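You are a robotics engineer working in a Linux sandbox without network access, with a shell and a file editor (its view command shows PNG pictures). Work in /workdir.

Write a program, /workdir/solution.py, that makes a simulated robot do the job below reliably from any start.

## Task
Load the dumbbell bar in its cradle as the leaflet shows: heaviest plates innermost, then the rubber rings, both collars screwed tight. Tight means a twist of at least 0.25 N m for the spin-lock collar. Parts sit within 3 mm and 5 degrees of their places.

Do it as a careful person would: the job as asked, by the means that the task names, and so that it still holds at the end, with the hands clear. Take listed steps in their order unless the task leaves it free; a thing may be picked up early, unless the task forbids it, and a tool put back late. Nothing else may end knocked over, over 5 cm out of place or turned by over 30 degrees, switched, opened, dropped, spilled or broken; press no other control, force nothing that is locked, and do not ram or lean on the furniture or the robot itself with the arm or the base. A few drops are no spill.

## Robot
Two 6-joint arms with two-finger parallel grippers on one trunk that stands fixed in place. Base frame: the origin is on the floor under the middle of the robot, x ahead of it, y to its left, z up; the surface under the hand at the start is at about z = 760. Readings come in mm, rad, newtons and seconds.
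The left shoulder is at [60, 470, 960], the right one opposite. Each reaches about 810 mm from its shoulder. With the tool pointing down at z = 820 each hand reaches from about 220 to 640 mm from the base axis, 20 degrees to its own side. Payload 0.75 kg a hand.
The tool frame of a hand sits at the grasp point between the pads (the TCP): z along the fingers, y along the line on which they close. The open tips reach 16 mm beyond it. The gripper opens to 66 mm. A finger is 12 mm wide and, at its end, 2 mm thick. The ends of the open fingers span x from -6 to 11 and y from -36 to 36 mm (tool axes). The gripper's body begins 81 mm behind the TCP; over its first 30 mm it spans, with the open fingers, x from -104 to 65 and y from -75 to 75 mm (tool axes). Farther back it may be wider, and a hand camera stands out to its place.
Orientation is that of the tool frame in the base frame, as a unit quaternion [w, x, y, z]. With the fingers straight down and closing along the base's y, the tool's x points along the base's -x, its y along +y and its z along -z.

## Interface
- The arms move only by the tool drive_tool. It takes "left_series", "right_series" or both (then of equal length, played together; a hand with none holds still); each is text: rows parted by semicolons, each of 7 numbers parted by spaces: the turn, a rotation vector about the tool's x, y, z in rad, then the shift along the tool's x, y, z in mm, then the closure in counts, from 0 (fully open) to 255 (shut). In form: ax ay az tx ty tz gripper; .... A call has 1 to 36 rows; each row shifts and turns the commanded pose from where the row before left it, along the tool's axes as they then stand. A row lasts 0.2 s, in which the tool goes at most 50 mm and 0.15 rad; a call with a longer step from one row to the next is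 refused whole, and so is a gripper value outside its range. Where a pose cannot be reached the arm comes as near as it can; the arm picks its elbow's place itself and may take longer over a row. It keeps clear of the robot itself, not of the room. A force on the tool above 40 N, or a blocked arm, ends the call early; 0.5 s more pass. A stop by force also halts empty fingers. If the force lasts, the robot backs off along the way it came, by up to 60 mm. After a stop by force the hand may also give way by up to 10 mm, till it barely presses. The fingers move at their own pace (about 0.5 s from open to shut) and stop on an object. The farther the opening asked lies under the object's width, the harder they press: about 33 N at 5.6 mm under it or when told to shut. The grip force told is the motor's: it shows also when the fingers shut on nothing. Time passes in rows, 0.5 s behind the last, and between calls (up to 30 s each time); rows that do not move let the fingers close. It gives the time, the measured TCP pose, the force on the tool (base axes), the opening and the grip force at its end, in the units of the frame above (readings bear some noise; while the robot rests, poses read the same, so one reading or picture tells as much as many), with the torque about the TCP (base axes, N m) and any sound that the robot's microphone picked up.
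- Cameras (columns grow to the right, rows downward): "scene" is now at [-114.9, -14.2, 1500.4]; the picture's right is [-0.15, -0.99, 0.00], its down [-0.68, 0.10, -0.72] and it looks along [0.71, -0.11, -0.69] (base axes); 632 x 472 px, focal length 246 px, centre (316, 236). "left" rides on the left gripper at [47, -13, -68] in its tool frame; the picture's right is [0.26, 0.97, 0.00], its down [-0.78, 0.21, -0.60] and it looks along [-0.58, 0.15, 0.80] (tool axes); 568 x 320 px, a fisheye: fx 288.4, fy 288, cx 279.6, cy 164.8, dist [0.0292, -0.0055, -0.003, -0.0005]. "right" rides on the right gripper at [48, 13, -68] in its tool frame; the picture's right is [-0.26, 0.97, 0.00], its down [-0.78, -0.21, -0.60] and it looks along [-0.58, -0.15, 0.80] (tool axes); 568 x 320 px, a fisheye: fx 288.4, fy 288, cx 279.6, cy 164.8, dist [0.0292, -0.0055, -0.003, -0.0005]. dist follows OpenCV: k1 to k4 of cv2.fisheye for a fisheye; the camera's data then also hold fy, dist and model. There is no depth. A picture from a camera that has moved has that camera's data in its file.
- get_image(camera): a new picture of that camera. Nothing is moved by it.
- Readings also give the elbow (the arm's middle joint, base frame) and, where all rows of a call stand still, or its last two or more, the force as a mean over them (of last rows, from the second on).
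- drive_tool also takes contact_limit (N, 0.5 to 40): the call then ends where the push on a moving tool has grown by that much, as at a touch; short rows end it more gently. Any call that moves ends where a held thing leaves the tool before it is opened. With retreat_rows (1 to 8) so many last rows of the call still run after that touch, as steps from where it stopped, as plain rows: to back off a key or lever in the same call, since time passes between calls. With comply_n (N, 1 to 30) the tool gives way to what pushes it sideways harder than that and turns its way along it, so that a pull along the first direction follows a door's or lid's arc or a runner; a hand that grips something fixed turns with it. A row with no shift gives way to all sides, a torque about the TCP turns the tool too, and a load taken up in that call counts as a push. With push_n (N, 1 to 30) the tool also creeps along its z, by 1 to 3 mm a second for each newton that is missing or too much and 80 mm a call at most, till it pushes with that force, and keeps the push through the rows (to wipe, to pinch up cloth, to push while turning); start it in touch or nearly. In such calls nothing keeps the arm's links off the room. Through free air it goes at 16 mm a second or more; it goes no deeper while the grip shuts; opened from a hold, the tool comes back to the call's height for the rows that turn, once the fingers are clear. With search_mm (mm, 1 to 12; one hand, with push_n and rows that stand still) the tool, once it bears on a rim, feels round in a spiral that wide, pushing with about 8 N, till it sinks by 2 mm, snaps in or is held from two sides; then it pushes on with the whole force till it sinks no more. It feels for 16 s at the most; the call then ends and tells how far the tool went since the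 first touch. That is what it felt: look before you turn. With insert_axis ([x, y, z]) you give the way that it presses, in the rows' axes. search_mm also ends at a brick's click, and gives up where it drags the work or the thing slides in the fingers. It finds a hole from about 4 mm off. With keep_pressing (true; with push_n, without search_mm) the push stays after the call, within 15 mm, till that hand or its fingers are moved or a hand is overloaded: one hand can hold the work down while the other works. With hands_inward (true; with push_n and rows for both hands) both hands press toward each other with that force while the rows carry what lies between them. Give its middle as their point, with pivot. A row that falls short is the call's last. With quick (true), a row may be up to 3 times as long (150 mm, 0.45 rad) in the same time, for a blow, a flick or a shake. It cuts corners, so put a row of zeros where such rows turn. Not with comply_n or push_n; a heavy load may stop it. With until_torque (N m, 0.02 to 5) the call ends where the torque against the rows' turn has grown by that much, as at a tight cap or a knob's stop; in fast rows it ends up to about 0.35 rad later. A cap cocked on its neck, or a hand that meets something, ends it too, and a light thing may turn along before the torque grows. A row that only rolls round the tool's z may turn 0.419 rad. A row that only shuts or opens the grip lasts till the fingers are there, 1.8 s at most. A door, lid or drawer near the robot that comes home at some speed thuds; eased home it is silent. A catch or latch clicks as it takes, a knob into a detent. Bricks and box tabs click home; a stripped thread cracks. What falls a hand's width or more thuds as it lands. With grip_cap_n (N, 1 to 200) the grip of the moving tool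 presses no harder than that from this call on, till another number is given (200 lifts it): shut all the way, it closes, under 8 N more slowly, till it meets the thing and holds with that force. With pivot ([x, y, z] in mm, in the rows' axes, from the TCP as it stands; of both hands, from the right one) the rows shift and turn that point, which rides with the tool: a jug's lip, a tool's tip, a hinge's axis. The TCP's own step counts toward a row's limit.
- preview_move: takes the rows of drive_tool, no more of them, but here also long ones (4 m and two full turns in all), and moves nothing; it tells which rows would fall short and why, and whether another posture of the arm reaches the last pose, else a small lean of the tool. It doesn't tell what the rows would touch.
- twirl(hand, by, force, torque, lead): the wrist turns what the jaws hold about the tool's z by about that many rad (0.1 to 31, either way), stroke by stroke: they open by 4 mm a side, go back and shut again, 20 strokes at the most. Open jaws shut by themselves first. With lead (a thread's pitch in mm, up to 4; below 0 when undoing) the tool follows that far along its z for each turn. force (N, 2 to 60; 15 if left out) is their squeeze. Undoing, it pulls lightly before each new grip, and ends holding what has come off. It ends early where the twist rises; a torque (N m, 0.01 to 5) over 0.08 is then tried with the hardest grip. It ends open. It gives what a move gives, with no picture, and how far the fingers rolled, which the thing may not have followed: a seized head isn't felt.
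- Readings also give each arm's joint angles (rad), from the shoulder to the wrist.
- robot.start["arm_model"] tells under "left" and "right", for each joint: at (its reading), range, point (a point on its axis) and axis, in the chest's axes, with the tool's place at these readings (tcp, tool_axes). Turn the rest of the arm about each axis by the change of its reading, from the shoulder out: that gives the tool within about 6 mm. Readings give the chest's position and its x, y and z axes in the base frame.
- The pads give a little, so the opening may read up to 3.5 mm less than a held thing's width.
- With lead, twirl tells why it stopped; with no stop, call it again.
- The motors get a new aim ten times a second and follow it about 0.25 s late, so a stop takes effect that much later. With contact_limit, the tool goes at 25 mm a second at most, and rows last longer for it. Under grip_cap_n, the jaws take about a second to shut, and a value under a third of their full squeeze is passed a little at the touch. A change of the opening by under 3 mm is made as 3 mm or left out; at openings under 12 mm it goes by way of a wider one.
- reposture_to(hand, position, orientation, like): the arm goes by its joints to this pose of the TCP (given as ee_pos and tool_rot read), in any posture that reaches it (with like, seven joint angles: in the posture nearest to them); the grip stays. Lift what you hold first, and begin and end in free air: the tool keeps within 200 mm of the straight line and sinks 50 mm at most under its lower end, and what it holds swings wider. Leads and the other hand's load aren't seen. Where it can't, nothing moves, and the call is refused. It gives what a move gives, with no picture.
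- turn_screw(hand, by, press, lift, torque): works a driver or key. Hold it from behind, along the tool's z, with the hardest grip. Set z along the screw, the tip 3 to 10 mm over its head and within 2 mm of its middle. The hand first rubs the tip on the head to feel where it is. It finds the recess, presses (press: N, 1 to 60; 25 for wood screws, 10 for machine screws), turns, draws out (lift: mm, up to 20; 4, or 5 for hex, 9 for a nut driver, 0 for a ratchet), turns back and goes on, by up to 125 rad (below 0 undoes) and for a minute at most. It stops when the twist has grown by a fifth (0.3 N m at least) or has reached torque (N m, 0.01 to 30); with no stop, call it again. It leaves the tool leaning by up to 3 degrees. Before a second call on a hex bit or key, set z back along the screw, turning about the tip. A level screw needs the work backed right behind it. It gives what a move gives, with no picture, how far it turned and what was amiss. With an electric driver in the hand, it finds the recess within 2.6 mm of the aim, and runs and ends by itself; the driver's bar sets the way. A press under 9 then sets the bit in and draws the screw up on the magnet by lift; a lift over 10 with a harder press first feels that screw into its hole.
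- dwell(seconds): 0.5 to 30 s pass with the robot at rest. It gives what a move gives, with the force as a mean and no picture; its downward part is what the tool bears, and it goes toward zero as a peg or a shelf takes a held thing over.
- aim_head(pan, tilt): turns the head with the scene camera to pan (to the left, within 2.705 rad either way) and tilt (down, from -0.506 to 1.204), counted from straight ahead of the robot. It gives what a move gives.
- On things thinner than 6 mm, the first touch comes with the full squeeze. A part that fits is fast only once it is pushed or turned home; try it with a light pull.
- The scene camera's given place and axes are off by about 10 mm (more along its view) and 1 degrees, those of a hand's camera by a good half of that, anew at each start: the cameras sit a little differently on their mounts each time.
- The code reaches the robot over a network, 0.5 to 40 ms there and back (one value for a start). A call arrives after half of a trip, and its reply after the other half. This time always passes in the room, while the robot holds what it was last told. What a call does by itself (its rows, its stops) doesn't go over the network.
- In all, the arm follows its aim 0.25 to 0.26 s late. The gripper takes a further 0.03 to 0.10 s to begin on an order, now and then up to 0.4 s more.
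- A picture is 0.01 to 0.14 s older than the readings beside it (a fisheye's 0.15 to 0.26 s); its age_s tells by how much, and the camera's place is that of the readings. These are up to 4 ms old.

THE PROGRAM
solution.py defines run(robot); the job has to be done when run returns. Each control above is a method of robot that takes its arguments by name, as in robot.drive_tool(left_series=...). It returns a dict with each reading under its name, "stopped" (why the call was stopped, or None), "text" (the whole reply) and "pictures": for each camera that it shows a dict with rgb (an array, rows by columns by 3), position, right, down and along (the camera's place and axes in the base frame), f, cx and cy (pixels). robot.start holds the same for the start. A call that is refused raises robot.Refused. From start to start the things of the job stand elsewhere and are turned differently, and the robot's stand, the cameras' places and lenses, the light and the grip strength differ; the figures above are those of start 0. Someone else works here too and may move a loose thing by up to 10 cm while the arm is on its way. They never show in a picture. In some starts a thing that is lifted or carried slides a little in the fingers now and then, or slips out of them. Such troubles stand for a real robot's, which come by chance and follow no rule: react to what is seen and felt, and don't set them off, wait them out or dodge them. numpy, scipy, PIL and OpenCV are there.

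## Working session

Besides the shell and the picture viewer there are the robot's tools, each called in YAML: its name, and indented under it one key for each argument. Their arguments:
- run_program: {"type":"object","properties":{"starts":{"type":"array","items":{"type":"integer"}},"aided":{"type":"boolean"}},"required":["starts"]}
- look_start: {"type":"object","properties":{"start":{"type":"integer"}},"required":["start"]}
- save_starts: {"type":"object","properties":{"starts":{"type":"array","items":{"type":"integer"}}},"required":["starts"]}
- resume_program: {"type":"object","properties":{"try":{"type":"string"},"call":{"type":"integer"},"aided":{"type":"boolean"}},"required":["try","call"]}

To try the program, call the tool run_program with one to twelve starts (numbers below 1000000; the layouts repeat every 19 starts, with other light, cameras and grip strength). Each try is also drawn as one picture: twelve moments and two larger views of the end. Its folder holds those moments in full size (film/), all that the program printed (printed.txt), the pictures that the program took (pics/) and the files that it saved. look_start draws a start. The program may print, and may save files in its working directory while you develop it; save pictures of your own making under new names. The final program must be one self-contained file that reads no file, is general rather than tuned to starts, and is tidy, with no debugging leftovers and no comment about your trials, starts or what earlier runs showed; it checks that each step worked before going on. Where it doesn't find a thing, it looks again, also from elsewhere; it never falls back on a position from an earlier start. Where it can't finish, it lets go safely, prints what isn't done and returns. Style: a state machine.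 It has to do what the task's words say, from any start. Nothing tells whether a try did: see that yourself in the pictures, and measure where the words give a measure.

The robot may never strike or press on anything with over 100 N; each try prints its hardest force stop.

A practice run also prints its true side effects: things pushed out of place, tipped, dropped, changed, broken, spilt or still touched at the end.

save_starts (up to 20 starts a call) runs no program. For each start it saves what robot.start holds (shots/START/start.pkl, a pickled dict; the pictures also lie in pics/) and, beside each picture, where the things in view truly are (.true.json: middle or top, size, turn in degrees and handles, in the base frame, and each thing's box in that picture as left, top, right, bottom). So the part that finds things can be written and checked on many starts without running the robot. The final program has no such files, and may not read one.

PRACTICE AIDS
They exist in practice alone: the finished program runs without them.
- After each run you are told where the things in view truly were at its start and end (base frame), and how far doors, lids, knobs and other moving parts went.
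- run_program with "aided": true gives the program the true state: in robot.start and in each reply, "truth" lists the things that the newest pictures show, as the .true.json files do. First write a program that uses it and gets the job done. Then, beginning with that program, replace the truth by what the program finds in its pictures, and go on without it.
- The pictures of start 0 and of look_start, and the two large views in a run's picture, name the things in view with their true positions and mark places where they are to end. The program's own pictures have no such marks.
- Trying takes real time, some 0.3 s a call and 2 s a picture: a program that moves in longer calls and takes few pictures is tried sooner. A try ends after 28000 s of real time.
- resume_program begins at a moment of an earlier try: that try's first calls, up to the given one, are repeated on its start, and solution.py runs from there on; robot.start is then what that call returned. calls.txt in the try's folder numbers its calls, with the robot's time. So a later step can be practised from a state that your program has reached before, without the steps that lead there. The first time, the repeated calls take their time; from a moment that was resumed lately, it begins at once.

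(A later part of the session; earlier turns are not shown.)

```bash
cd /workdir && cat dev/p4_job.py
```

```text
# ---------------------------------------------------------------- the job

FINGERTIPS = np.array([-1.8, 0.0, 16.0])    # the edge that leads when both fingers push
GAP = 4.0                 # between a part and the bar's tip before it is fed on
PLAY = 0.8                # left between plates; the collar takes it up
STROKE = 2 * np.pi / 3    # two lobes of the collar
SNUG, TIGHT = 0.2, 0.45   # N m as read, which includes about 0.1 N m of the wrist's own friction
TRIES = 6                 # troubles borne in one step


class Job:
    """The state machine. Each state is a method that returns the name of the next one."""

    def __init__(self, robot):
        self.cell = Cell(robot)
        self.eyes = Eyes(self.cell)
        self.ends = [End(Arm(self.cell, "left"), 1), End(Arm(self.cell, "right"), -1)]
        self.steps = [(end, kind) for kind in ORDER for end in self.ends]
        self.end, self.kind = self.steps[0]
        self.held = None      # the part in the hand, in the tool frame
        self.line = None      # where its middle is fed from, and the tool's axes for that
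        self.troubles, self.trouble = 0, None
        self.state = "wake"

    def advance(self):
        try:
            return getattr(self, self.state)()
        except Trouble as trouble:
            self.troubles, self.trouble = self.troubles + 1, trouble
            print(f"Trouble in {self.state}: {trouble}")
            return "recover" if self.troubles <= TRIES else "give_up"

    @property
    def arm(self):
        return self.end.arm

    @property
    def part(self):
        """The step's part as last seen in its holder."""
        if self.kind not in self.end.waiting:
            raise Trouble(f"the {self.arm.name} holder has not been found")
        return self.end.waiting[self.kind]

    # -- moves that several states share

    def pitch_for(self, places, axis, spot, best=36):
        """The side grip, with the pitch nearest to `best`, in which the arm reaches these places with a bent wrist."""
        for pitch in sorted(range(5, 55, 5), key=lambda degrees: abs(degrees - best)):
            tool = side_grip(axis, pitch)
            joints = [self.arm.chain.inverse(place, tool, self.arm.chain.zero, spot) for place in places]
            if all(q is not None and q[4] > 0.5 and abs(q[3]) < 1.3 for q in joints):
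                return tool
        raise Trouble(f"the {self.arm.name} arm cannot reach {np.round(places[-1])}")

    @staticmethod
    def rise(arm):
        """Take an empty hand up above all the things."""
        missing = TABLE + 200 - arm.pose()[0][2]
        if missing > 10:
            arm.shift(UP * missing)

    def park(self, end):
        self.rise(end.arm)
        place = np.array([300.0, end.side * 400.0, TABLE + 300])
        if norm(end.arm.pose()[0] - place) > 30:
            end.arm.move(place, side_grip(np.array([0.0, 1.0, 0.0]), 0), pace=38)

    def slide(self, spot, tool, origin, direction, length, force, most):
        """Push from origin till `length` is covered or `most` newtons move nothing; gives the way covered."""
        arm, step = self.arm, 3.0
        covered = (arm.pose(spot)[0] - origin) @ direction
        for _ in range(50):
            if covered > length - 0.5 or force > most:
                break
            step = min(step, length - covered, max(length - covered - 2.0, 1.0))
            arm.press(origin + direction * (covered + step), tool, spot, direction * max(force, 0.01))
            before, covered = covered, (arm.pose(spot)[0] - origin) @ direction
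            gain = covered - before
            if gain < max(0.8, 0.5 * step):
                force += max(1.0, 0.35 * force)
            elif gain > step + 2.0:
                force = max(force - 1.0, 0.0)
            step = float(np.clip(gain * 1.5, 0.5, 7.0))
        return covered

    def feel_in(self, origin, tool):
        """Rub the held part round on the bar's tip till it sinks on; gives the origin of the line on which it did."""
        arm, inward = self.arm, -self.end.outward
        ahead = np.cross(inward, UP)
        arm.press(origin + inward * (GAP + 1.0), tool, arm.spot, inward * 0.01)
        for count in range(22):
            radius, angle = 1.05 * np.sqrt(max(count - 1, 0)), 2.4 * count
            line = origin + radius * (ahead * np.cos(angle) + UP * np.sin(angle))
            covered = (arm.pose(arm.spot)[0] - origin) @ inward
            arm.press(line + inward * (covered + 1.5), tool, arm.spot, inward * (1.5 if count < 2 else 3.0))
            way = arm.pose(arm.spot)[0] - origin
            if way @ inward > GAP + 5.5:
                return origin + across(way, inward)
        raise Trouble(f"the {self.kind.name} does not go onto the bar")

    def check_hold(self):
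        """Feel and see how the part sits in the fingers; gives the picture."""
        if not self.gripping():
            raise Trouble(f"the {self.kind.name} has left the fingers")
        view = self.eyes.look(self.arm)
        self.held = self.eyes.fit_held(view, self.held)
        self.arm.spot = self.held.centre
        if not self.held.well_held():
            raise Trouble(f"the {self.kind.name} has slid in the fingers")
        return view

    def gripping(self):
        low, high = (44, 57) if self.kind is COLLAR else (self.kind.thickness - 3.5, self.kind.thickness + 3)
        return low < self.arm.width < high

    def let_go(self):
        """Open the fingers and draw them back the way they came."""
        arm, kind = self.arm, self.kind
        arm.weight, arm.spot, self.held = 0.0, ORIGIN, None
        arm.relax()
        arm.jaws(66 if kind is COLLAR else max(kind.thickness + 8, arm.width))
        arm.shift(-arm.pose()[1][:, 2] * (kind.radius + 25), pace=15)

    def see_bar(self, spread, slack, cradle=False):
        """Look at the bar's end with an empty hand, and check that its outermost part is on it."""
        end = self.end
        fit = self.eyes.fit_bar(self.eyes.look(self.arm), end, spread, slack, cradle)
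        if end.loaded and fit.support(end.outermost.look) < 0.35:
            raise Trouble(f"the {end.outermost.name} does not show on the bar")

    # -- states: finding the way about

    def wake(self):
        for end in self.ends:
            end.arm.anchor()
            self.park(end)
            self.eyes.calibrate(end.arm)
        return "survey"

    def survey(self):
        pan, tilt = ((0.0, 0.8), (0.0, 0.65), (0.3, 0.8), (-0.3, 0.8), (0.0, 1.0))[self.troubles % 5]
        self.cell.call("aim_head", pan=pan, tilt=tilt)
        self.eyes.survey(self.ends)
        return "sight_bar"

    def sight_bar(self):
        arm, end = self.arm, self.end
        arm.jaws(66, wait=False)
        arm.move(end.point(BAR_HALF + 50) + UP * 105, fork_grip(end.outward, 10 + 5 * (self.troubles % 3)), pace=38)
        self.see_bar(12.0, 3.0, cradle=True)
        if end.outermost is COLLAR:
            return "take_collar"
        return "push" if self.kind in end.loaded or end.slack > 4.5 else "find"

    def find(self):
        arm, end, kind = self.arm, self.end, self.kind
        arm.jaws(66, wait=False)
        for along in (0, 0, 70, -70):
            centre, normal = self.part.centre + self.part.normal * along, self.part.normal
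            height = TABLE + 200 - centre[2]
            if kind is COLLAR:
                arm.move(centre + UP * height + normal * 80, fork_grip(normal, 15), pace=38)
            else:
                axis = rotation(UP * -end.side * np.radians(25 + 10 * (self.troubles % 2))) @ normal * end.side
                place = centre + height * (UP - 0.65 * np.cross(axis, UP))
                arm.move(place, self.pitch_for([place], axis, ORIGIN, best=10), pace=38)
            found = self.eyes.find(end, self.part)
            if found:
                end.waiting[kind] = found
                if norm(found.centre - centre) < 45:
                    return "grasp"
        raise Trouble(f"the {arm.name} {kind.name} is not to be seen")

    # -- states: fetching a part

    def grasp(self):
        arm, end, kind = self.arm, self.end, self.kind
        spot = np.array(kind.spot, float)
        if kind is COLLAR:
            hover, near = spot + [5, 0, 70], spot + [3, 0, 8]
            tool = fork_grip(self.part.normal, 30)
        else:
            hover, near = np.array([-5.0, end.side * 18.0, kind.radius + 50]), spot + [0, 0, 5]
            tool = self.pitch_for([self.part.centre], self.part.normal * end.side, spot)
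            arm.jaws(kind.thickness + 28, wait=False)
        normal = tool.T @ self.part.normal
        arm.move(self.part.centre, tool, hover)
        end.waiting[kind] = self.eyes.refine(end, self.part, 6.0, 0.04)
        tool = turn_onto(tool @ normal, self.part.normal) @ tool
        if kind is not COLLAR:
            arm.move(self.part.centre, tool, np.array([spot[0] - 8, 0, kind.radius + 28]), pace=15)
        arm.move(self.part.centre, tool, near, pace=12)
        end.waiting[kind] = self.eyes.refine(end, self.part, 2.0, 0.015)
        arm.move(self.part.centre, tool, spot, pace=8, within=1.2)
        arm.jaws(0)
        if not self.gripping():
            raise Trouble(f"the fingers missed the {kind.name}")
        self.held = Part(kind, spot, normal)
        return "lift"

    def lift(self):
        arm = self.arm
        arm.weight, arm.spot = self.kind.mass * 9.81, self.held.centre
        arm.shift(UP * 25, pace=8)
        self.check_hold()
        return "carry"

    def carry(self):
        arm, end, kind = self.arm, self.end, self.kind
        goal = end.point(BAR_HALF + kind.thickness / 2 + 40)
        if kind is COLLAR:
            tool = fork_grip(end.outward, 30)
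        else:
            tool = self.pitch_for([goal, end.point(BAR_HALF - 25)], end.outward * end.side, arm.spot)
        self.travel(goal + UP * 4, tool)
        return "aim"

    def travel(self, goal, tool):
        """Carry the held part over the holder's rail and round the bar's tip, and lower it to a place."""
        arm, end = self.arm, self.end
        at = arm.pose(arm.spot)[0]
        if norm((goal - at)[:2]) > 60:
            height = HOLDER_FLOOR + self.kind.radius + 100
            beyond = max(end.distance(goal), end.distance(at))
            corners = [place + end.outward * (beyond - end.distance(place)) for place in (at, goal)]
            for place, axes in ((at, None), (corners[0], None), (corners[1], tool), (goal, tool)):
                place = across(place, UP) + UP * height
                if norm(place - arm.pose(arm.spot)[0]) > 12:
                    arm.move(place, axes, arm.spot, pace=22)
        arm.move(goal, tool, arm.spot, pace=18)

    # -- states: putting it on the bar

    def aim(self):
        arm, end, kind = self.arm, self.end, self.kind
        for gap, spread, above in ((18.0, 9.0, 1.5), (GAP, 2.4, 0.0), (GAP, 2.0, 0.0)):
            self.eyes.fit_bar(self.check_hold(), end, spread, 1.0)
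            at, tool = arm.pose(arm.spot)
            tool = turn_onto(tool @ self.held.normal, end.axis) @ tool
            along = (at - end.tip) @ end.axis
            origin = at - across(at - end.tip, end.axis) + end.outward * (gap + kind.thickness / 2 - along)
            self.line = origin, tool
            if norm(origin - at) > 1.0:
                arm.move(origin + UP * above, tool, arm.spot, pace=8, within=None if above else 1.0)
        return "thread"

    def thread(self):
        arm, end, kind = self.arm, self.end, self.kind
        origin, tool = self.line
        start = BAR_HALF + kind.thickness / 2 + GAP
        length = start - kind.home - kind.short
        while arm.chain.inverse(origin - end.outward * (length + 10), tool, arm.q, arm.spot) is None and length > 20:
            length -= 3
        covered = self.slide(arm.spot, tool, self.feel_in(origin, tool), -end.outward, length, 1.0, 6.0)
        arm.relax()
        if start - covered > BAR_HALF - 4.5:
            raise Trouble(f"the {kind.name} does not go far enough onto the bar")
        end.loaded[kind], end.roll = start - covered, 0.0
        self.let_go()
        if kind is COLLAR:
            return "sight_bar"
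        arm.shift(UP * 40 + end.outward * 50)
        return "push"

    def push(self):
        """Push the outermost part home with both fingertips astride the bar."""
        arm, end = self.arm, self.end
        kind, tool = end.outermost, fork_grip(end.outward, 45)
        arm.jaws(min(50, 1.6 * kind.radius), wait=False)
        arm.move(end.point(BAR_HALF + 45) + UP * 70, tool, FINGERTIPS)
        for attempt in range(4):
            arm.move(end.point(BAR_HALF + 25) + UP * 15, tool, FINGERTIPS, pace=20)
            self.see_bar(2.4 if attempt else 7.0, 3.0)
            if end.slack < PLAY + 1.0 + 0.4 * attempt:
                break
            if attempt == 3:
                raise Trouble(f"the {kind.name} stays {end.slack:.0f} mm from its place")
            tool = fork_grip(end.axis, 45)
            origin = end.point(end.loaded[kind] + kind.thickness / 2 + 5) + UP * 4
            arm.move(origin, tool, FINGERTIPS, pace=10, within=2)
            weight = sum(other.mass * 9.81 for other, distance in end.loaded.items() if distance > other.home + 2.5)
            covered = self.slide(FINGERTIPS, tool, origin, -end.outward, 5 + end.slack - PLAY, 1.5,
                                 3 + 0.35 * weight + 2 * attempt)
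            end.loaded[kind] -= max(covered - 5, 0)
            end.close_up()
        arm.shift(UP * 95 + end.outward * 20)
        return "step_done" if self.kind in end.loaded else "find"

    # -- states: screwing a collar

    def take_collar(self):
        arm, end = self.arm, self.end
        arm.move(end.point(BAR_HALF + 65) + UP * 100, fork_grip(end.outward, 45))
        arm.move(end.point(BAR_HALF + 65) + UP * 30, fork_grip(end.outward, 75), pace=15)
        arm.move(end.point(BAR_HALF + 40) + UP * 3, fork_grip(end.outward, 90), pace=10, within=2)
        self.see_bar(9.0, 1.5)
        arm.move(end.point(end.loaded[COLLAR] + 30), fork_grip(end.axis, 90), pace=8, within=1.5)
        self.see_bar(2.4, 1.0)
        return "screw"

    def screw(self):
        arm, end = self.arm, self.end
        first = rotation([0, 0, -STROKE if end.side > 0 else 0.0])
        for stroke in range(24):
            arm.move(end.point(end.loaded[COLLAR] + 11), fork_grip(end.axis, 90) @ first, pace=8, within=1.0)
            if stroke % 3 == 0:
                self.see_bar(1.5, 1.0)
                arm.move(end.point(end.loaded[COLLAR] + 11), fork_grip(end.axis, 90) @ first, within=1.0)
            arm.jaws(0)
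            if not self.gripping():
                raise Trouble("the fingers missed the collar")
            twist = self.turn_collar()
            arm.relax()
            arm.jaws(66)
            if twist >= TIGHT:
                self.see_bar(1.5, 1.0)
                if end.slack > 2.5:
                    raise Trouble(f"the collar is stiff {end.slack:.0f} mm from its place")
                arm.shift(end.outward * 55, pace=12)
                arm.move(end.point(BAR_HALF + 65) + UP * 30, fork_grip(end.outward, 75), pace=15)
                arm.move(end.point(BAR_HALF + 65) + UP * 110, fork_grip(end.outward, 45))
                return "step_done"
        raise Trouble("the collar does not come tight")

    def turn_collar(self):
        """One stroke with the collar in the fingers, ended early once it is tight; gives the last twist."""
        arm, end = self.arm, self.end
        q, angle, twist = arm.q, 0.0, 0.0
        while angle < STROKE - 1e-6 and twist < TIGHT:
            angle = min(angle + (STROKE / 6 if twist < SNUG else STROKE / 15), STROKE)
            twist = arm.roll(q, angle, -end.outward * 2.5)
        level, upward = square_axes(end.axis)
        jaws = arm.pose()[1][:, 1]
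        end.roll = np.arctan2(jaws @ upward, jaws @ level)
        end.loaded[COLLAR] = max(end.loaded[COLLAR] - THREAD_PITCH * angle / (2 * np.pi), COLLAR.home)
        end.close_up()
        return twist

    # -- states: ending a step, well or not

    def step_done(self):
        self.park(self.end)
        self.steps.pop(0)
        self.troubles = 0
        if not self.steps:
            print("Done: the bar is loaded and both collars are tight.")
            return None
        self.end, self.kind = self.steps[0]
        return "sight_bar"

    def recover(self):
        arm, end = self.arm, self.end
        if self.held and self.gripping():
            self.back_off()
            return "carry" if self.held.well_held() and self.troubles % 3 else "put_back"
        if arm.pose()[0][2] < TABLE + 185:
            self.let_go()
        arm.weight, arm.spot, self.held = 0.0, ORIGIN, None
        self.park(end)
        arm.anchor()
        return "survey" if len(self.eyes.mounts) == len(self.ends) else "wake"

    def back_off(self):
        """Draw the held part off the bar, if it is on it or at its tip."""
        arm, end = self.arm, self.end
        at = arm.pose(arm.spot)[0]
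        missing = BAR_HALF + self.kind.thickness / 2 + 30 - end.distance(at)
        if missing > 0 and norm(across(at - end.tip, end.outward)) < 40:
            arm.shift(end.outward * missing, pace=8)

    def put_back(self):
        """Stand the held part in its slot again."""
        arm, slot = self.arm, self.part
        tool = turn_onto(arm.pose()[1] @ self.held.normal, slot.normal) @ arm.pose()[1]
        if norm((arm.pose(arm.spot)[0] - slot.centre)[:2]) > 15:
            self.travel(slot.centre + UP * 50, tool)
        for aside in (0, 2, -2, 4, -4):
            height = (arm.pose(arm.spot)[0] - slot.centre)[2]
            origin = slot.centre + slot.normal * aside + UP * height
            if self.slide(arm.spot, tool, origin, -UP, height + 2, 1.0, 8.0) > height - 4:
                break
        self.let_go()
        self.rise(arm)
        return "find" if self.troubles <= TRIES else "give_up"

    def give_up(self):
        if self.troubles <= TRIES + 2:
            self.troubles += 1
            if self.held and self.gripping():
                self.back_off()
                return "put_back"
            if self.arm.pose()[0][2] < TABLE + 185:
                self.let_go()
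            self.park(self.end)
        print(f"Stopped, as {self.trouble}. Not done: "
              + ", ".join(f"{end.arm.name} {kind.name}" for end, kind in self.steps))
        return None


def run(robot):
    job = Job(robot)
    while job.state:
        job.state = job.advance()
```

```bash
cd /workdir && cat dev/zz_dev.py
```

```text
# ================================================================ dev only
import pickle, io, time, traceback
np.set_printoptions(precision=1, suppress=True, linewidth=220)
_OUT = open('out.txt', 'w')
def log(*a):
    _OUT.write(' '.join(str(x) for x in a) + '\n'); _OUT.flush()
class Tap:
    def __init__(s, robot, n=0):
        s.r = robot; s.start = robot.start; s.Refused = robot.Refused; s.n = n; s.log = []; s.tag = ''
        s.truth = robot.start.get('truth'); s.last = robot.start
    def __getattr__(s, name):
        f = getattr(s.r, name)
        def g(**k):
            s.n += 1
            rep = f(**k)
            if 'truth' in rep: s.truth = rep['truth']
            if 'left_ee_pos' in rep: s.last = rep
            e = {a: b for a, b in rep.items() if a != 'pictures'}
            if name == 'get_image':
                e['pic'] = {a: b for a, b in rep['pictures'][k['camera']].items() if a != 'rgb'}; e['read'] = {a: b for a, b in s.last.items() if a not in ('pictures', 'truth', 'text')}
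            s.log.append(dict(n=s.n, name=name, args=k, tag=s.tag, rep=e))
            if rep.get('stopped'): log('!! stopped', s.n, rep['stopped'])
            for l in rep.get('text', '').split('\n'):
                if 'sound' in l.lower() or 'heard' in l.lower(): log('!! sound', s.n, l)
            return rep
        return g
def brief(job):
    T = job.cell.robot.truth
    if not T or job.end is None or job.end.tip is None: return ''
    k = job.kind; name = {RING: 'rubber ring', COLLAR: 'spin-lock collar'}.get(k, 'change plate'); p = job.arm.pose()[0]
    c = [t for t in T if t['name'] == name and abs(t['size'][0] - 2 * k.radius) < 2]
    out = ''
    if c:
        t = min(c, key=lambda t: norm(t['centre'] - p)); out += f"| part {[int(v) for v in t['centre']]} y{t['yaw']:.0f} t{t['tilt']}"
    for nm in ('dumbbell bar', 'loading cradle', 'plate holder'):
        c = [t for t in T if t['name'] == nm]
        if c:
            t = min(c, key=lambda t: norm(t['centre'] - p)); out += f" {nm.split()[1]} {[int(v) for v in t['centre']]} y{t['yaw']:.0f} t{t['tilt']}"
    return out
DEBUG = None
FITS = []
_fo = fit_outlines
def fit_outlines(view, build, spread):
    f = _fo(view, build, spread); FITS.append(f); return f
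def sup(f): return f'{f.support():.2f}/{len(f.hits)} ' + ' '.join(f'{l[:3]}{f.support(l):.2f}' for l in sorted(set(f.looks)))
def tpart(kind, p):
    T = JOB.cell.robot.truth or []; name = {RING: 'rubber ring', COLLAR: 'spin-lock collar'}.get(kind, 'change plate')
    c = [np.array(t['centre']) for t in T if t['name'] == name and abs(t['size'][0] - 2 * kind.radius) < 2]
    return min(c, key=lambda c: norm(c - p)) if c else np.full(3, np.nan)
def tbar(end):
    b = [t for t in JOB.cell.robot.truth or [] if t['name'] == 'dumbbell bar']
    if not b: return np.full(3, np.nan), np.full(3, np.nan)
    a = np.radians(b[0]['yaw']); u = np.array([np.cos(a), np.sin(a), 0]); u *= np.sign(u[1]) * end.side
    return np.array(b[0]['centre']), u
def wrap(cls, name, after, static=False):
    f = getattr(cls, name)
    def g(*a, **k):
        FITS.clear(); r = None
        try: r = f(*a, **k); return r
        finally:
            try: after(r, *a)
            except Exception: log(traceback.format_exc())
    setattr(cls, name, staticmethod(g) if static else g)
def _part(nm): return lambda r, s, end, part, *a: log(f'   {nm} #{JOB.cell.robot.n}', 'NONE' if r is None else f'moved {r.centre - part.centre} err {r.centre - tpart(r.kind, r.centre)} n {r.normal * 57}', '|', ' ; '.join(sup(f) for f in FITS))
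wrap(Eyes, 'find', _part('find')); wrap(Eyes, 'refine', _part('refine'))
wrap(Eyes, 'fit_held', lambda r, view, held: log(f'   held #{JOB.cell.robot.n} w={JOB.arm.width}', 'NONE' if r is None else f'{r.centre} n {(r.normal - held.normal) * 57} err {view.tcp + view.tool @ r.centre - tpart(r.kind, view.tcp)}', '|', ' ; '.join(sup(f) for f in FITS)), True)
def _bar(r, view, end, *a):
    B, u = tbar(end); f = FITS[-1]
    log(f'   bar #{JOB.cell.robot.n} {"NONE " if r is None else ""}moved {f.values[:3]} err {end.tip - B - u * BAR_HALF} ax {end.axis * 57} slack', np.array([d - k.home for k, d in end.loaded.items()]), 'true', np.array([(tpart(k, end.point(d)) - B) @ u - k.home for k, d in end.loaded.items()]), '|', sup(f))
wrap(Eyes, 'fit_bar', _bar, True)
wrap(Eyes, 'survey', lambda r, s, ends: log('   survey', [(e.tip, e.outward * 57, {k.look: p.centre for k, p in e.waiting.items()}) for e in ends if e.tip is not None]))
wrap(Eyes, 'calibrate', lambda r, s, arm: log('   calib', [(f.values[:3], sup(f)) for f in FITS]))
wrap(Arm, 'press', lambda r, s, place, tool, spot, force: log(f'      press #{JOB.cell.robot.n} f={norm(force):.1f} d={JOB.end.distance(s.pose(spot)[0]):.1f} miss={s.pose(spot)[0] - place}', brief(JOB)))
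wrap(Arm, 'roll', lambda r, s, q, angle, force: (r is None or r > 0.17 or angle > 2.09) and log(f'      roll #{JOB.cell.robot.n} {angle * 57.3:.0f} w={s.width} twist={r if r is None else round(r, 2)} lag={(s.aim - s.q)[5] * 1000:.0f} F={s.reading("ft_force")}', brief(JOB)))
class _P(pickle.Pickler):
    def persistent_id(s, o):
        if isinstance(o, type) and globals().get(o.__name__) is o: return ('cls', o.__name__)
        if isinstance(o, Tap): return ('tap',)
        if isinstance(o, Kind): return ('kind', ORDER.index(o))
def _dump(o):
    b = io.BytesIO(); _P(b).dump(o); return b.getvalue()
def _load(b, tap):
    class U(pickle.Unpickler):
        def persistent_load(s, i): return globals()[i[1]] if i[0] == 'cls' else tap if i[0] == 'tap' else ORDER[i[1]]
    return U(io.BytesIO(b)).load()
RESUME = None
def run(robot):
    global JOB
    tap = Tap(robot); snaps = {}; t0 = time.time()
    if RESUME:
        tap.n = RESUME[1]
        job = _load(pickle.load(open(f'/workdir/runs/{RESUME[0]}/snaps.pkl', 'rb'))[RESUME[1]], tap)
        if 'left_ee_pos' in robot.start: job.cell.reply = robot.start
        tap.last = job.cell.reply
        if len(RESUME) > 2: job.state = RESUME[2]
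    else: job = Job(tap)
    JOB = job
    try:
        while job.state:
            job.cell.reply = {k: v for k, v in job.cell.reply.items() if k != 'pictures'}
            snaps.setdefault(tap.n, _dump(job))
            log(f'== call {tap.n} t={job.cell.reply["time_s"]:.0f} real={time.time() - t0:.0f} {job.state}', job.end and job.end.arm.name, job.kind and job.kind.name)
            tap.tag = f'{job.state} {job.kind.name}'; job.state = job.advance()
            if job.state in ('recover', 'give_up'): log('!! TROUBLE', job.trouble, brief(job))
    except Exception:
        log(traceback.format_exc()); print('EXC', traceback.format_exc().splitlines()[-1])
    finally:
        log(f'== end call {tap.n} real={time.time() - t0:.0f}')
        pickle.dump(tap.log, open('log.pkl', 'wb')); pickle.dump(job.eyes.mounts, open('mounts.pkl', 'wb')); pickle.dump(snaps, open('snaps.pkl', 'wb'))
```

run_program:
  starts: [0,2,11,13]
  aided: true

```text
start 0: the program ran to its end; ended at 1789 s after 1381 calls; force stops 0; side effects: none; picture: runs/017_start0/film.png
truly, at the start (base frame, mm): change plate middle [348.0, 327.0, 815.0], turned 88.0 degrees; change plate middle [348.0, 235.0, 833.0], turned 87.0 degrees; rubber ring middle [349.0, 189.0, 794.0], turned 88.0 degrees; change plate middle [349.0, 143.0, 803.0], turned 88.0 degrees; change plate middle [349.0, 97.0, 825.0], turned 87.0 degrees; change plate middle [355.0, -65.0, 825.0], turned 172.0 degrees; rubber ring middle [355.0, -111.0, 794.0], turned 172.0 degrees; change plate middle [355.0, -157.0, 803.0], turned 172.0 degrees; change plate middle [355.0, -203.0, 833.0], turned 170.0 degrees; change plate middle [355.0, -295.0, 815.0], turned 172.0 degrees; spin-lock collar middle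 [348.0, 281.0, 796.0], turned -89.0 degrees; spin-lock collar middle [355.0, -249.0, 796.0], turned -91.0 degrees; plate holder middle [358.0, -180.0, 797.0], turned -90.0 degrees; dumbbell bar middle [525.0, 20.0, 850.0], turned -90.0 degrees; plate holder middle [352.0, 212.0, 797.0], turned -90.0 degrees; loading cradle middle [525.0, 20.0, 812.0], turned -90.0 degrees
truly, at the end (base frame, mm): change plate middle [527.0, 118.0, 849.0], turned 178.0 degrees; change plate middle [526.0, 98.0, 849.0], turned 178.0 degrees; rubber ring middle [527.0, 135.0, 849.0], turned -2.0 degrees; change plate middle [527.0, 128.0, 849.0], turned -2.0 degrees; change plate middle [526.0, 108.0, 849.0], turned -2.0 degrees; change plate middle [521.0, -72.0, 849.0], turned 178.0 degrees; change plate middle [521.0, -92.0, 849.0], turned -2.0 degrees; change plate middle [522.0, -62.0, 849.0], turned -2.0 degrees; change plate middle [521.0, -82.0, 849.0], turned -2.0 degrees; spin-lock collar middle [527.0, 148.0, 850.0], turned 178.0 degrees; spin-lock collar middle [520.0, -112.0, 850.0], turned 178.0 degrees; plate holder middle [351.0, 212.0, 797.0], turned -90.0 degrees; plate holder middle [359.0, -180.0, 797.0], turned -90.0 degrees; table box left latch middle [638.0, -377.0, 879.0], turned to 148.0 degrees (shut 0.0, open 150.0); teal t-shirt middle [398.0, -685.0, 790.0], its own corners (two of the hem, then the upper outer ends) [[321.0, -665.0, 762.0], [387.0, -714.0, 765.0], [386.0, -771.0, 761.0], [343.0, -596.0, 761.0]], the middle of its top edge [497.0, -710.0, 769.0], 18% lying open; storage box middle [641.0, -551.0, 840.0], turned -89.0 degrees
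truly, parts that move: table box left latch turns from 0 (shut) to 150 (open) degrees: 148 at the start, 148 to 148 on the way, 148 at the end
Trouble in sight_bar: the left end of the bar is not where it was
Trouble in recover: the left arm cannot reach [ 563.  215. 1020.]
Trouble in find: the right rubber ring is not to be seen
Trouble in lift: the rubber ring has slid in the fingers
Trouble in aim: the rubber ring has slid in the fingers
Trouble in aim: the rubber ring has slid in the fingers
Trouble in sight_bar: the left end of the bar is not where it was
Trouble in sight_bar: the left end of the bar is not where it was
Trouble in find: the right collar is not to be seen
Trouble in sight_bar: the right end of the bar is not where it was
Done: the bar is loaded and both collars are tight.

start 2: the program ran to its end; ended at 1778 s after 1360 calls; force stops 1, the hardest at 40 N; side effects: none; picture: runs/017_start2/film.png
truly, at the start (base frame, mm): change plate middle [340.0, 330.0, 815.0], turned 89.0 degrees; change plate middle [346.0, 238.0, 833.0], turned 89.0 degrees; rubber ring middle [348.0, 192.0, 794.0], turned 89.0 degrees; change plate middle [351.0, 146.0, 803.0], turned 89.0 degrees; change plate middle [354.0, 101.0, 825.0], turned 89.0 degrees; change plate middle [355.0, -65.0, 825.0], turned 172.0 degrees; rubber ring middle [355.0, -111.0, 794.0], turned 172.0 degrees; change plate middle [355.0, -157.0, 803.0], turned 172.0 degrees; change plate middle [355.0, -203.0, 833.0], turned 170.0 degrees; change plate middle [355.0, -295.0, 815.0], turned 172.0 degrees; spin-lock collar middle [343.0, 284.0, 796.0], turned -85.0 degrees; spin-lock collar middle [355.0, -249.0, 796.0], turned -91.0 degrees; plate holder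 middle [358.0, -180.0, 797.0], turned -90.0 degrees; plate holder middle [350.0, 215.0, 797.0], turned -87.0 degrees; dumbbell bar middle [525.0, 20.0, 850.0], turned -90.0 degrees; loading cradle middle [525.0, 20.0, 812.0], turned -90.0 degrees
truly, at the end (base frame, mm): change plate middle [527.0, 118.0, 849.0], turned 178.0 degrees; change plate middle [526.0, 98.0, 849.0], turned -2.0 degrees; rubber ring middle [528.0, 136.0, 849.0], turned 178.0 degrees; change plate middle [527.0, 128.0, 849.0], turned -2.0 degrees; change plate middle [527.0, 108.0, 849.0], turned -2.0 degrees; change plate middle [520.0, -72.0, 849.0], turned 178.0 degrees; change plate middle [519.0, -92.0, 849.0], turned 178.0 degrees; change plate middle [520.0, -62.0, 849.0], turned -2.0 degrees; change plate middle [519.0, -82.0, 849.0], turned -2.0 degrees; spin-lock collar middle [528.0, 148.0, 850.0], turned 178.0 degrees; spin-lock collar middle [519.0, -111.0, 850.0], turned 178.0 degrees; plate holder middle [350.0, 215.0, 797.0], turned -87.0 degrees; plate holder middle [358.0, -181.0, 797.0], turned -90.0 degrees; table box left latch middle [639.0, -378.0, 879.0], turned to 148.0 degrees (shut 0.0, open 150.0); teal t-shirt middle [398.0, -686.0, 790.0], its own corners (two of the hem, then the upper outer ends) [[321.0, -665.0, 762.0], [387.0, -714.0, 765.0], [386.0, -771.0, 761.0], [343.0, -596.0, 761.0]], the middle of its top edge [497.0, -710.0, 769.0], 18% lying open; storage box middle [641.0, -552.0, 840.0], turned -89.0 degrees
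truly, parts that move: table box left latch turns from 0 (shut) to 150 (open) degrees: 148 at the start, 148 to 148 on the way, 148 at the end
Trouble in push: the right arm was stopped: stopped in row 1 (right hand): the force on the tool passed its limit at 40 N (the readings are from after the stop); the commanded pose is now the measured one
Trouble in aim: the rubber ring has slid in the fingers
Trouble in grasp: the left collar is no longer where it was
Trouble in screw: the collar does not show on the bar
Done: the bar is loaded and both collars are tight.

start 11: the program ran to its end; ended at 317 s after 264 calls; force stops 4, the hardest at 40 N; side effects: db blue right is still touched; picture: runs/017_start11/film.png
truly, at the start (base frame, mm): change plate middle [305.0, 485.0, 815.0], turned 88.0 degrees; change plate middle [305.0, 393.0, 833.0], turned 87.0 degrees; rubber ring middle [305.0, 347.0, 794.0], turned 88.0 degrees; change plate middle [305.0, 301.0, 803.0], turned 88.0 degrees; change plate middle [305.0, 255.0, 825.0], turned 88.0 degrees; change plate middle [305.0, 85.0, 825.0], turned 172.0 degrees; rubber ring middle [305.0, 39.0, 794.0], turned 172.0 degrees; change plate middle [305.0, -7.0, 803.0], turned 172.0 degrees; change plate middle [305.0, -53.0, 833.0], turned 170.0 degrees; change plate middle [305.0, -145.0, 815.0], turned 172.0 degrees; spin-lock collar middle [305.0, 439.0, 796.0], turned -89.0 degrees; spin-lock collar middle [305.0, -99.0, 796.0], turned -91.0 degrees; teal t-shirt middle [348.0, -535.0, 790.0], its own corners (two of the hem, then the upper outer ends) [[271.0, -515.0, 762.0], [337.0, -564.0, 765.0], [336.0, -621.0, 761.0], [293.0, -446.0, 761.0]], the middle of its top edge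 [447.0, -560.0, 769.0], 18% lying open; table box right latch middle [593.0, -573.0, 879.0], turned to 148.0 degrees (shut 0.0, open 150.0); storage box middle [590.0, -400.0, 840.0], turned -89.0 degrees; table box left latch middle [587.0, -227.0, 879.0], turned to 148.0 degrees (shut 0.0, open 150.0)
truly, at the end (base frame, mm): change plate middle [305.0, 485.0, 816.0], turned 85.0 degrees; change plate middle [474.0, 251.0, 849.0], turned -180.0 degrees; rubber ring middle [305.0, 347.0, 794.0], turned 0.0 degrees; change plate middle [305.0, 301.0, 804.0], turned 16.0 degrees; change plate middle [474.0, 261.0, 849.0], turned 0.0 degrees; change plate middle [300.0, -4.0, 918.0], turned -112.0 degrees; rubber ring middle [305.0, 38.0, 794.0], turned 180.0 degrees; change plate middle [305.0, -7.0, 803.0], turned 88.0 degrees; change plate middle [475.0, 90.0, 849.0], turned 6.0 degrees; change plate middle [305.0, -146.0, 816.0], turned 180.0 degrees; spin-lock collar middle [305.0, 439.0, 796.0], turned -89.0 degrees; spin-lock collar middle [305.0, -100.0, 796.0], turned -91.0 degrees; plate holder middle [308.0, -31.0, 797.0], turned -90.0 degrees; dumbbell bar middle [474.0, 170.0, 850.0], turned -90.0 degrees; loading cradle middle [475.0, 170.0, 812.0], turned -90.0 degrees; plate holder middle [308.0, 370.0, 797.0], turned -90.0 degrees
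truly, parts that move: table box right latch turns from 0 (shut) to 150 (open) degrees: 148 at the start, 148 to 148 on the way, 148 at the end; table box left latch turns from 0 (shut) to 150 (open) degrees: 148 at the start, 148 to 148 on the way, 148 at the end
Trouble in sight_bar: the right arm cannot reach [483. -24. 955.]
Trouble in sight_bar: the right arm cannot reach [485. -22. 955.]
Trouble in sight_bar: the right arm cannot reach [471. -26. 950.]
Trouble in sight_bar: the right arm cannot reach [487. -21. 954.]
Trouble in carry: the right arm was stopped: stopped in row 7 (right hand): the force on the tool passed its limit at 40 N (the readings are from after the stop); the commanded pose is now the measured one
Trouble in carry: the right arm was stopped: stopped in row 6 (right hand): the force on the tool passed its limit at 40 N (the readings are from after the stop); the commanded pose is now the measured one
Trouble in carry: the right arm was stopped: stopped in row 3 (right hand): the force on the tool passed its limit at 40 N (the readings are from after the stop); the commanded pose is now the measured one
Trouble in carry: the right arm was stopped: stopped in row 3 (right hand): the force on the tool passed its limit at 40 N (the readings are from after the stop); the commanded pose is now the measured one
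Trouble in put_back: the right arm cannot reach [305.  71. 924.]
Trouble in put_back: the right arm cannot reach [305.  71. 924.]
Stopped, as the right arm cannot reach [305.  71. 924.]. Not done: right 0.75 kg plate, left 0.5 kg plate, right 0.5 kg plate, left 0.25 kg plate, right 0.25 kg plate, left rubber ring, right rubber ring, left collar, right collar

start 13: the program ran to its end; ended at 1004 s after 763 calls; force stops 0; side effects: none; picture: runs/017_start13/film.png
truly, at the start (base frame, mm): change plate middle [295.0, 227.0, 815.0], turned 87.0 degrees; change plate middle [294.0, 135.0, 833.0], turned 87.0 degrees; rubber ring middle [294.0, 89.0, 794.0], turned 87.0 degrees; change plate middle [293.0, 43.0, 803.0], turned 87.0 degrees; change plate middle [293.0, -3.0, 825.0], turned 87.0 degrees; change plate middle [305.0, -165.0, 825.0], turned 172.0 degrees; rubber ring middle [305.0, -211.0, 794.0], turned 172.0 degrees; change plate middle [305.0, -257.0, 803.0], turned 172.0 degrees; change plate middle [305.0, -303.0, 833.0], turned 170.0 degrees; change plate middle [305.0, -395.0, 815.0], turned 172.0 degrees; spin-lock collar middle [295.0, 181.0, 796.0], turned -90.0 degrees; spin-lock collar middle [305.0, -349.0, 796.0], turned -91.0 degrees; plate holder middle [297.0, 112.0, 797.0], turned -91.0 degrees; dumbbell bar middle [475.0, -80.0, 850.0], turned -90.0 degrees; loading cradle middle [475.0, -80.0, 812.0], turned -90.0 degrees; plate holder middle [308.0, -280.0, 797.0], turned -90.0 degrees
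truly, at the end (base frame, mm): change plate middle [476.0, 21.0, 849.0], turned 0.0 degrees; change plate middle [476.0, 1.0, 849.0], turned 179.0 degrees; rubber ring middle [476.0, 39.0, 849.0], turned 180.0 degrees; change plate middle [476.0, 31.0, 849.0], turned 0.0 degrees; change plate middle [476.0, 11.0, 849.0], turned 0.0 degrees; change plate middle [475.0, -171.0, 849.0], turned 180.0 degrees; rubber ring middle [475.0, -200.0, 849.0], turned 180.0 degrees; change plate middle [475.0, -191.0, 849.0], turned 180.0 degrees; change plate middle [475.0, -161.0, 849.0], turned 0.0 degrees; change plate middle [475.0, -181.0, 849.0], turned 0.0 degrees; spin-lock collar middle [476.0, 60.0, 850.0], turned 179.0 degrees; spin-lock collar middle [305.0, -350.0, 796.0], turned -91.0 degrees; plate holder middle [308.0, -281.0, 797.0], turned -90.0 degrees; table box left latch middle [587.0, -477.0, 879.0], turned to 148.0 degrees (shut 0.0, open 150.0); plate holder middle [297.0, 113.0, 797.0], turned -91.0 degrees; dumbbell bar middle [475.0, -80.0, 850.0], turned -90.0 degrees
truly, parts that move: table box left latch turns from 0 (shut) to 150 (open) degrees: 148 at the start, 148 to 148 on the way, 148 at the end
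Trouble in grasp: the fingers missed the rubber ring
Trouble in grasp: the left rubber ring is no longer where it was
Trouble in take_collar: the left end of the bar is not where it was
Trouble in take_collar: the left end of the bar is not where it was
Trouble in take_collar: the left end of the bar is not where it was
Trouble in take_collar: the left end of the bar is not where it was
Trouble in take_collar: the left end of the bar is not where it was
Trouble in take_collar: the left end of the bar is not where it was
Trouble in take_collar: the left end of the bar is not where it was
Stopped, as the left end of the bar is not where it was. Not done: left collar, right collar
```

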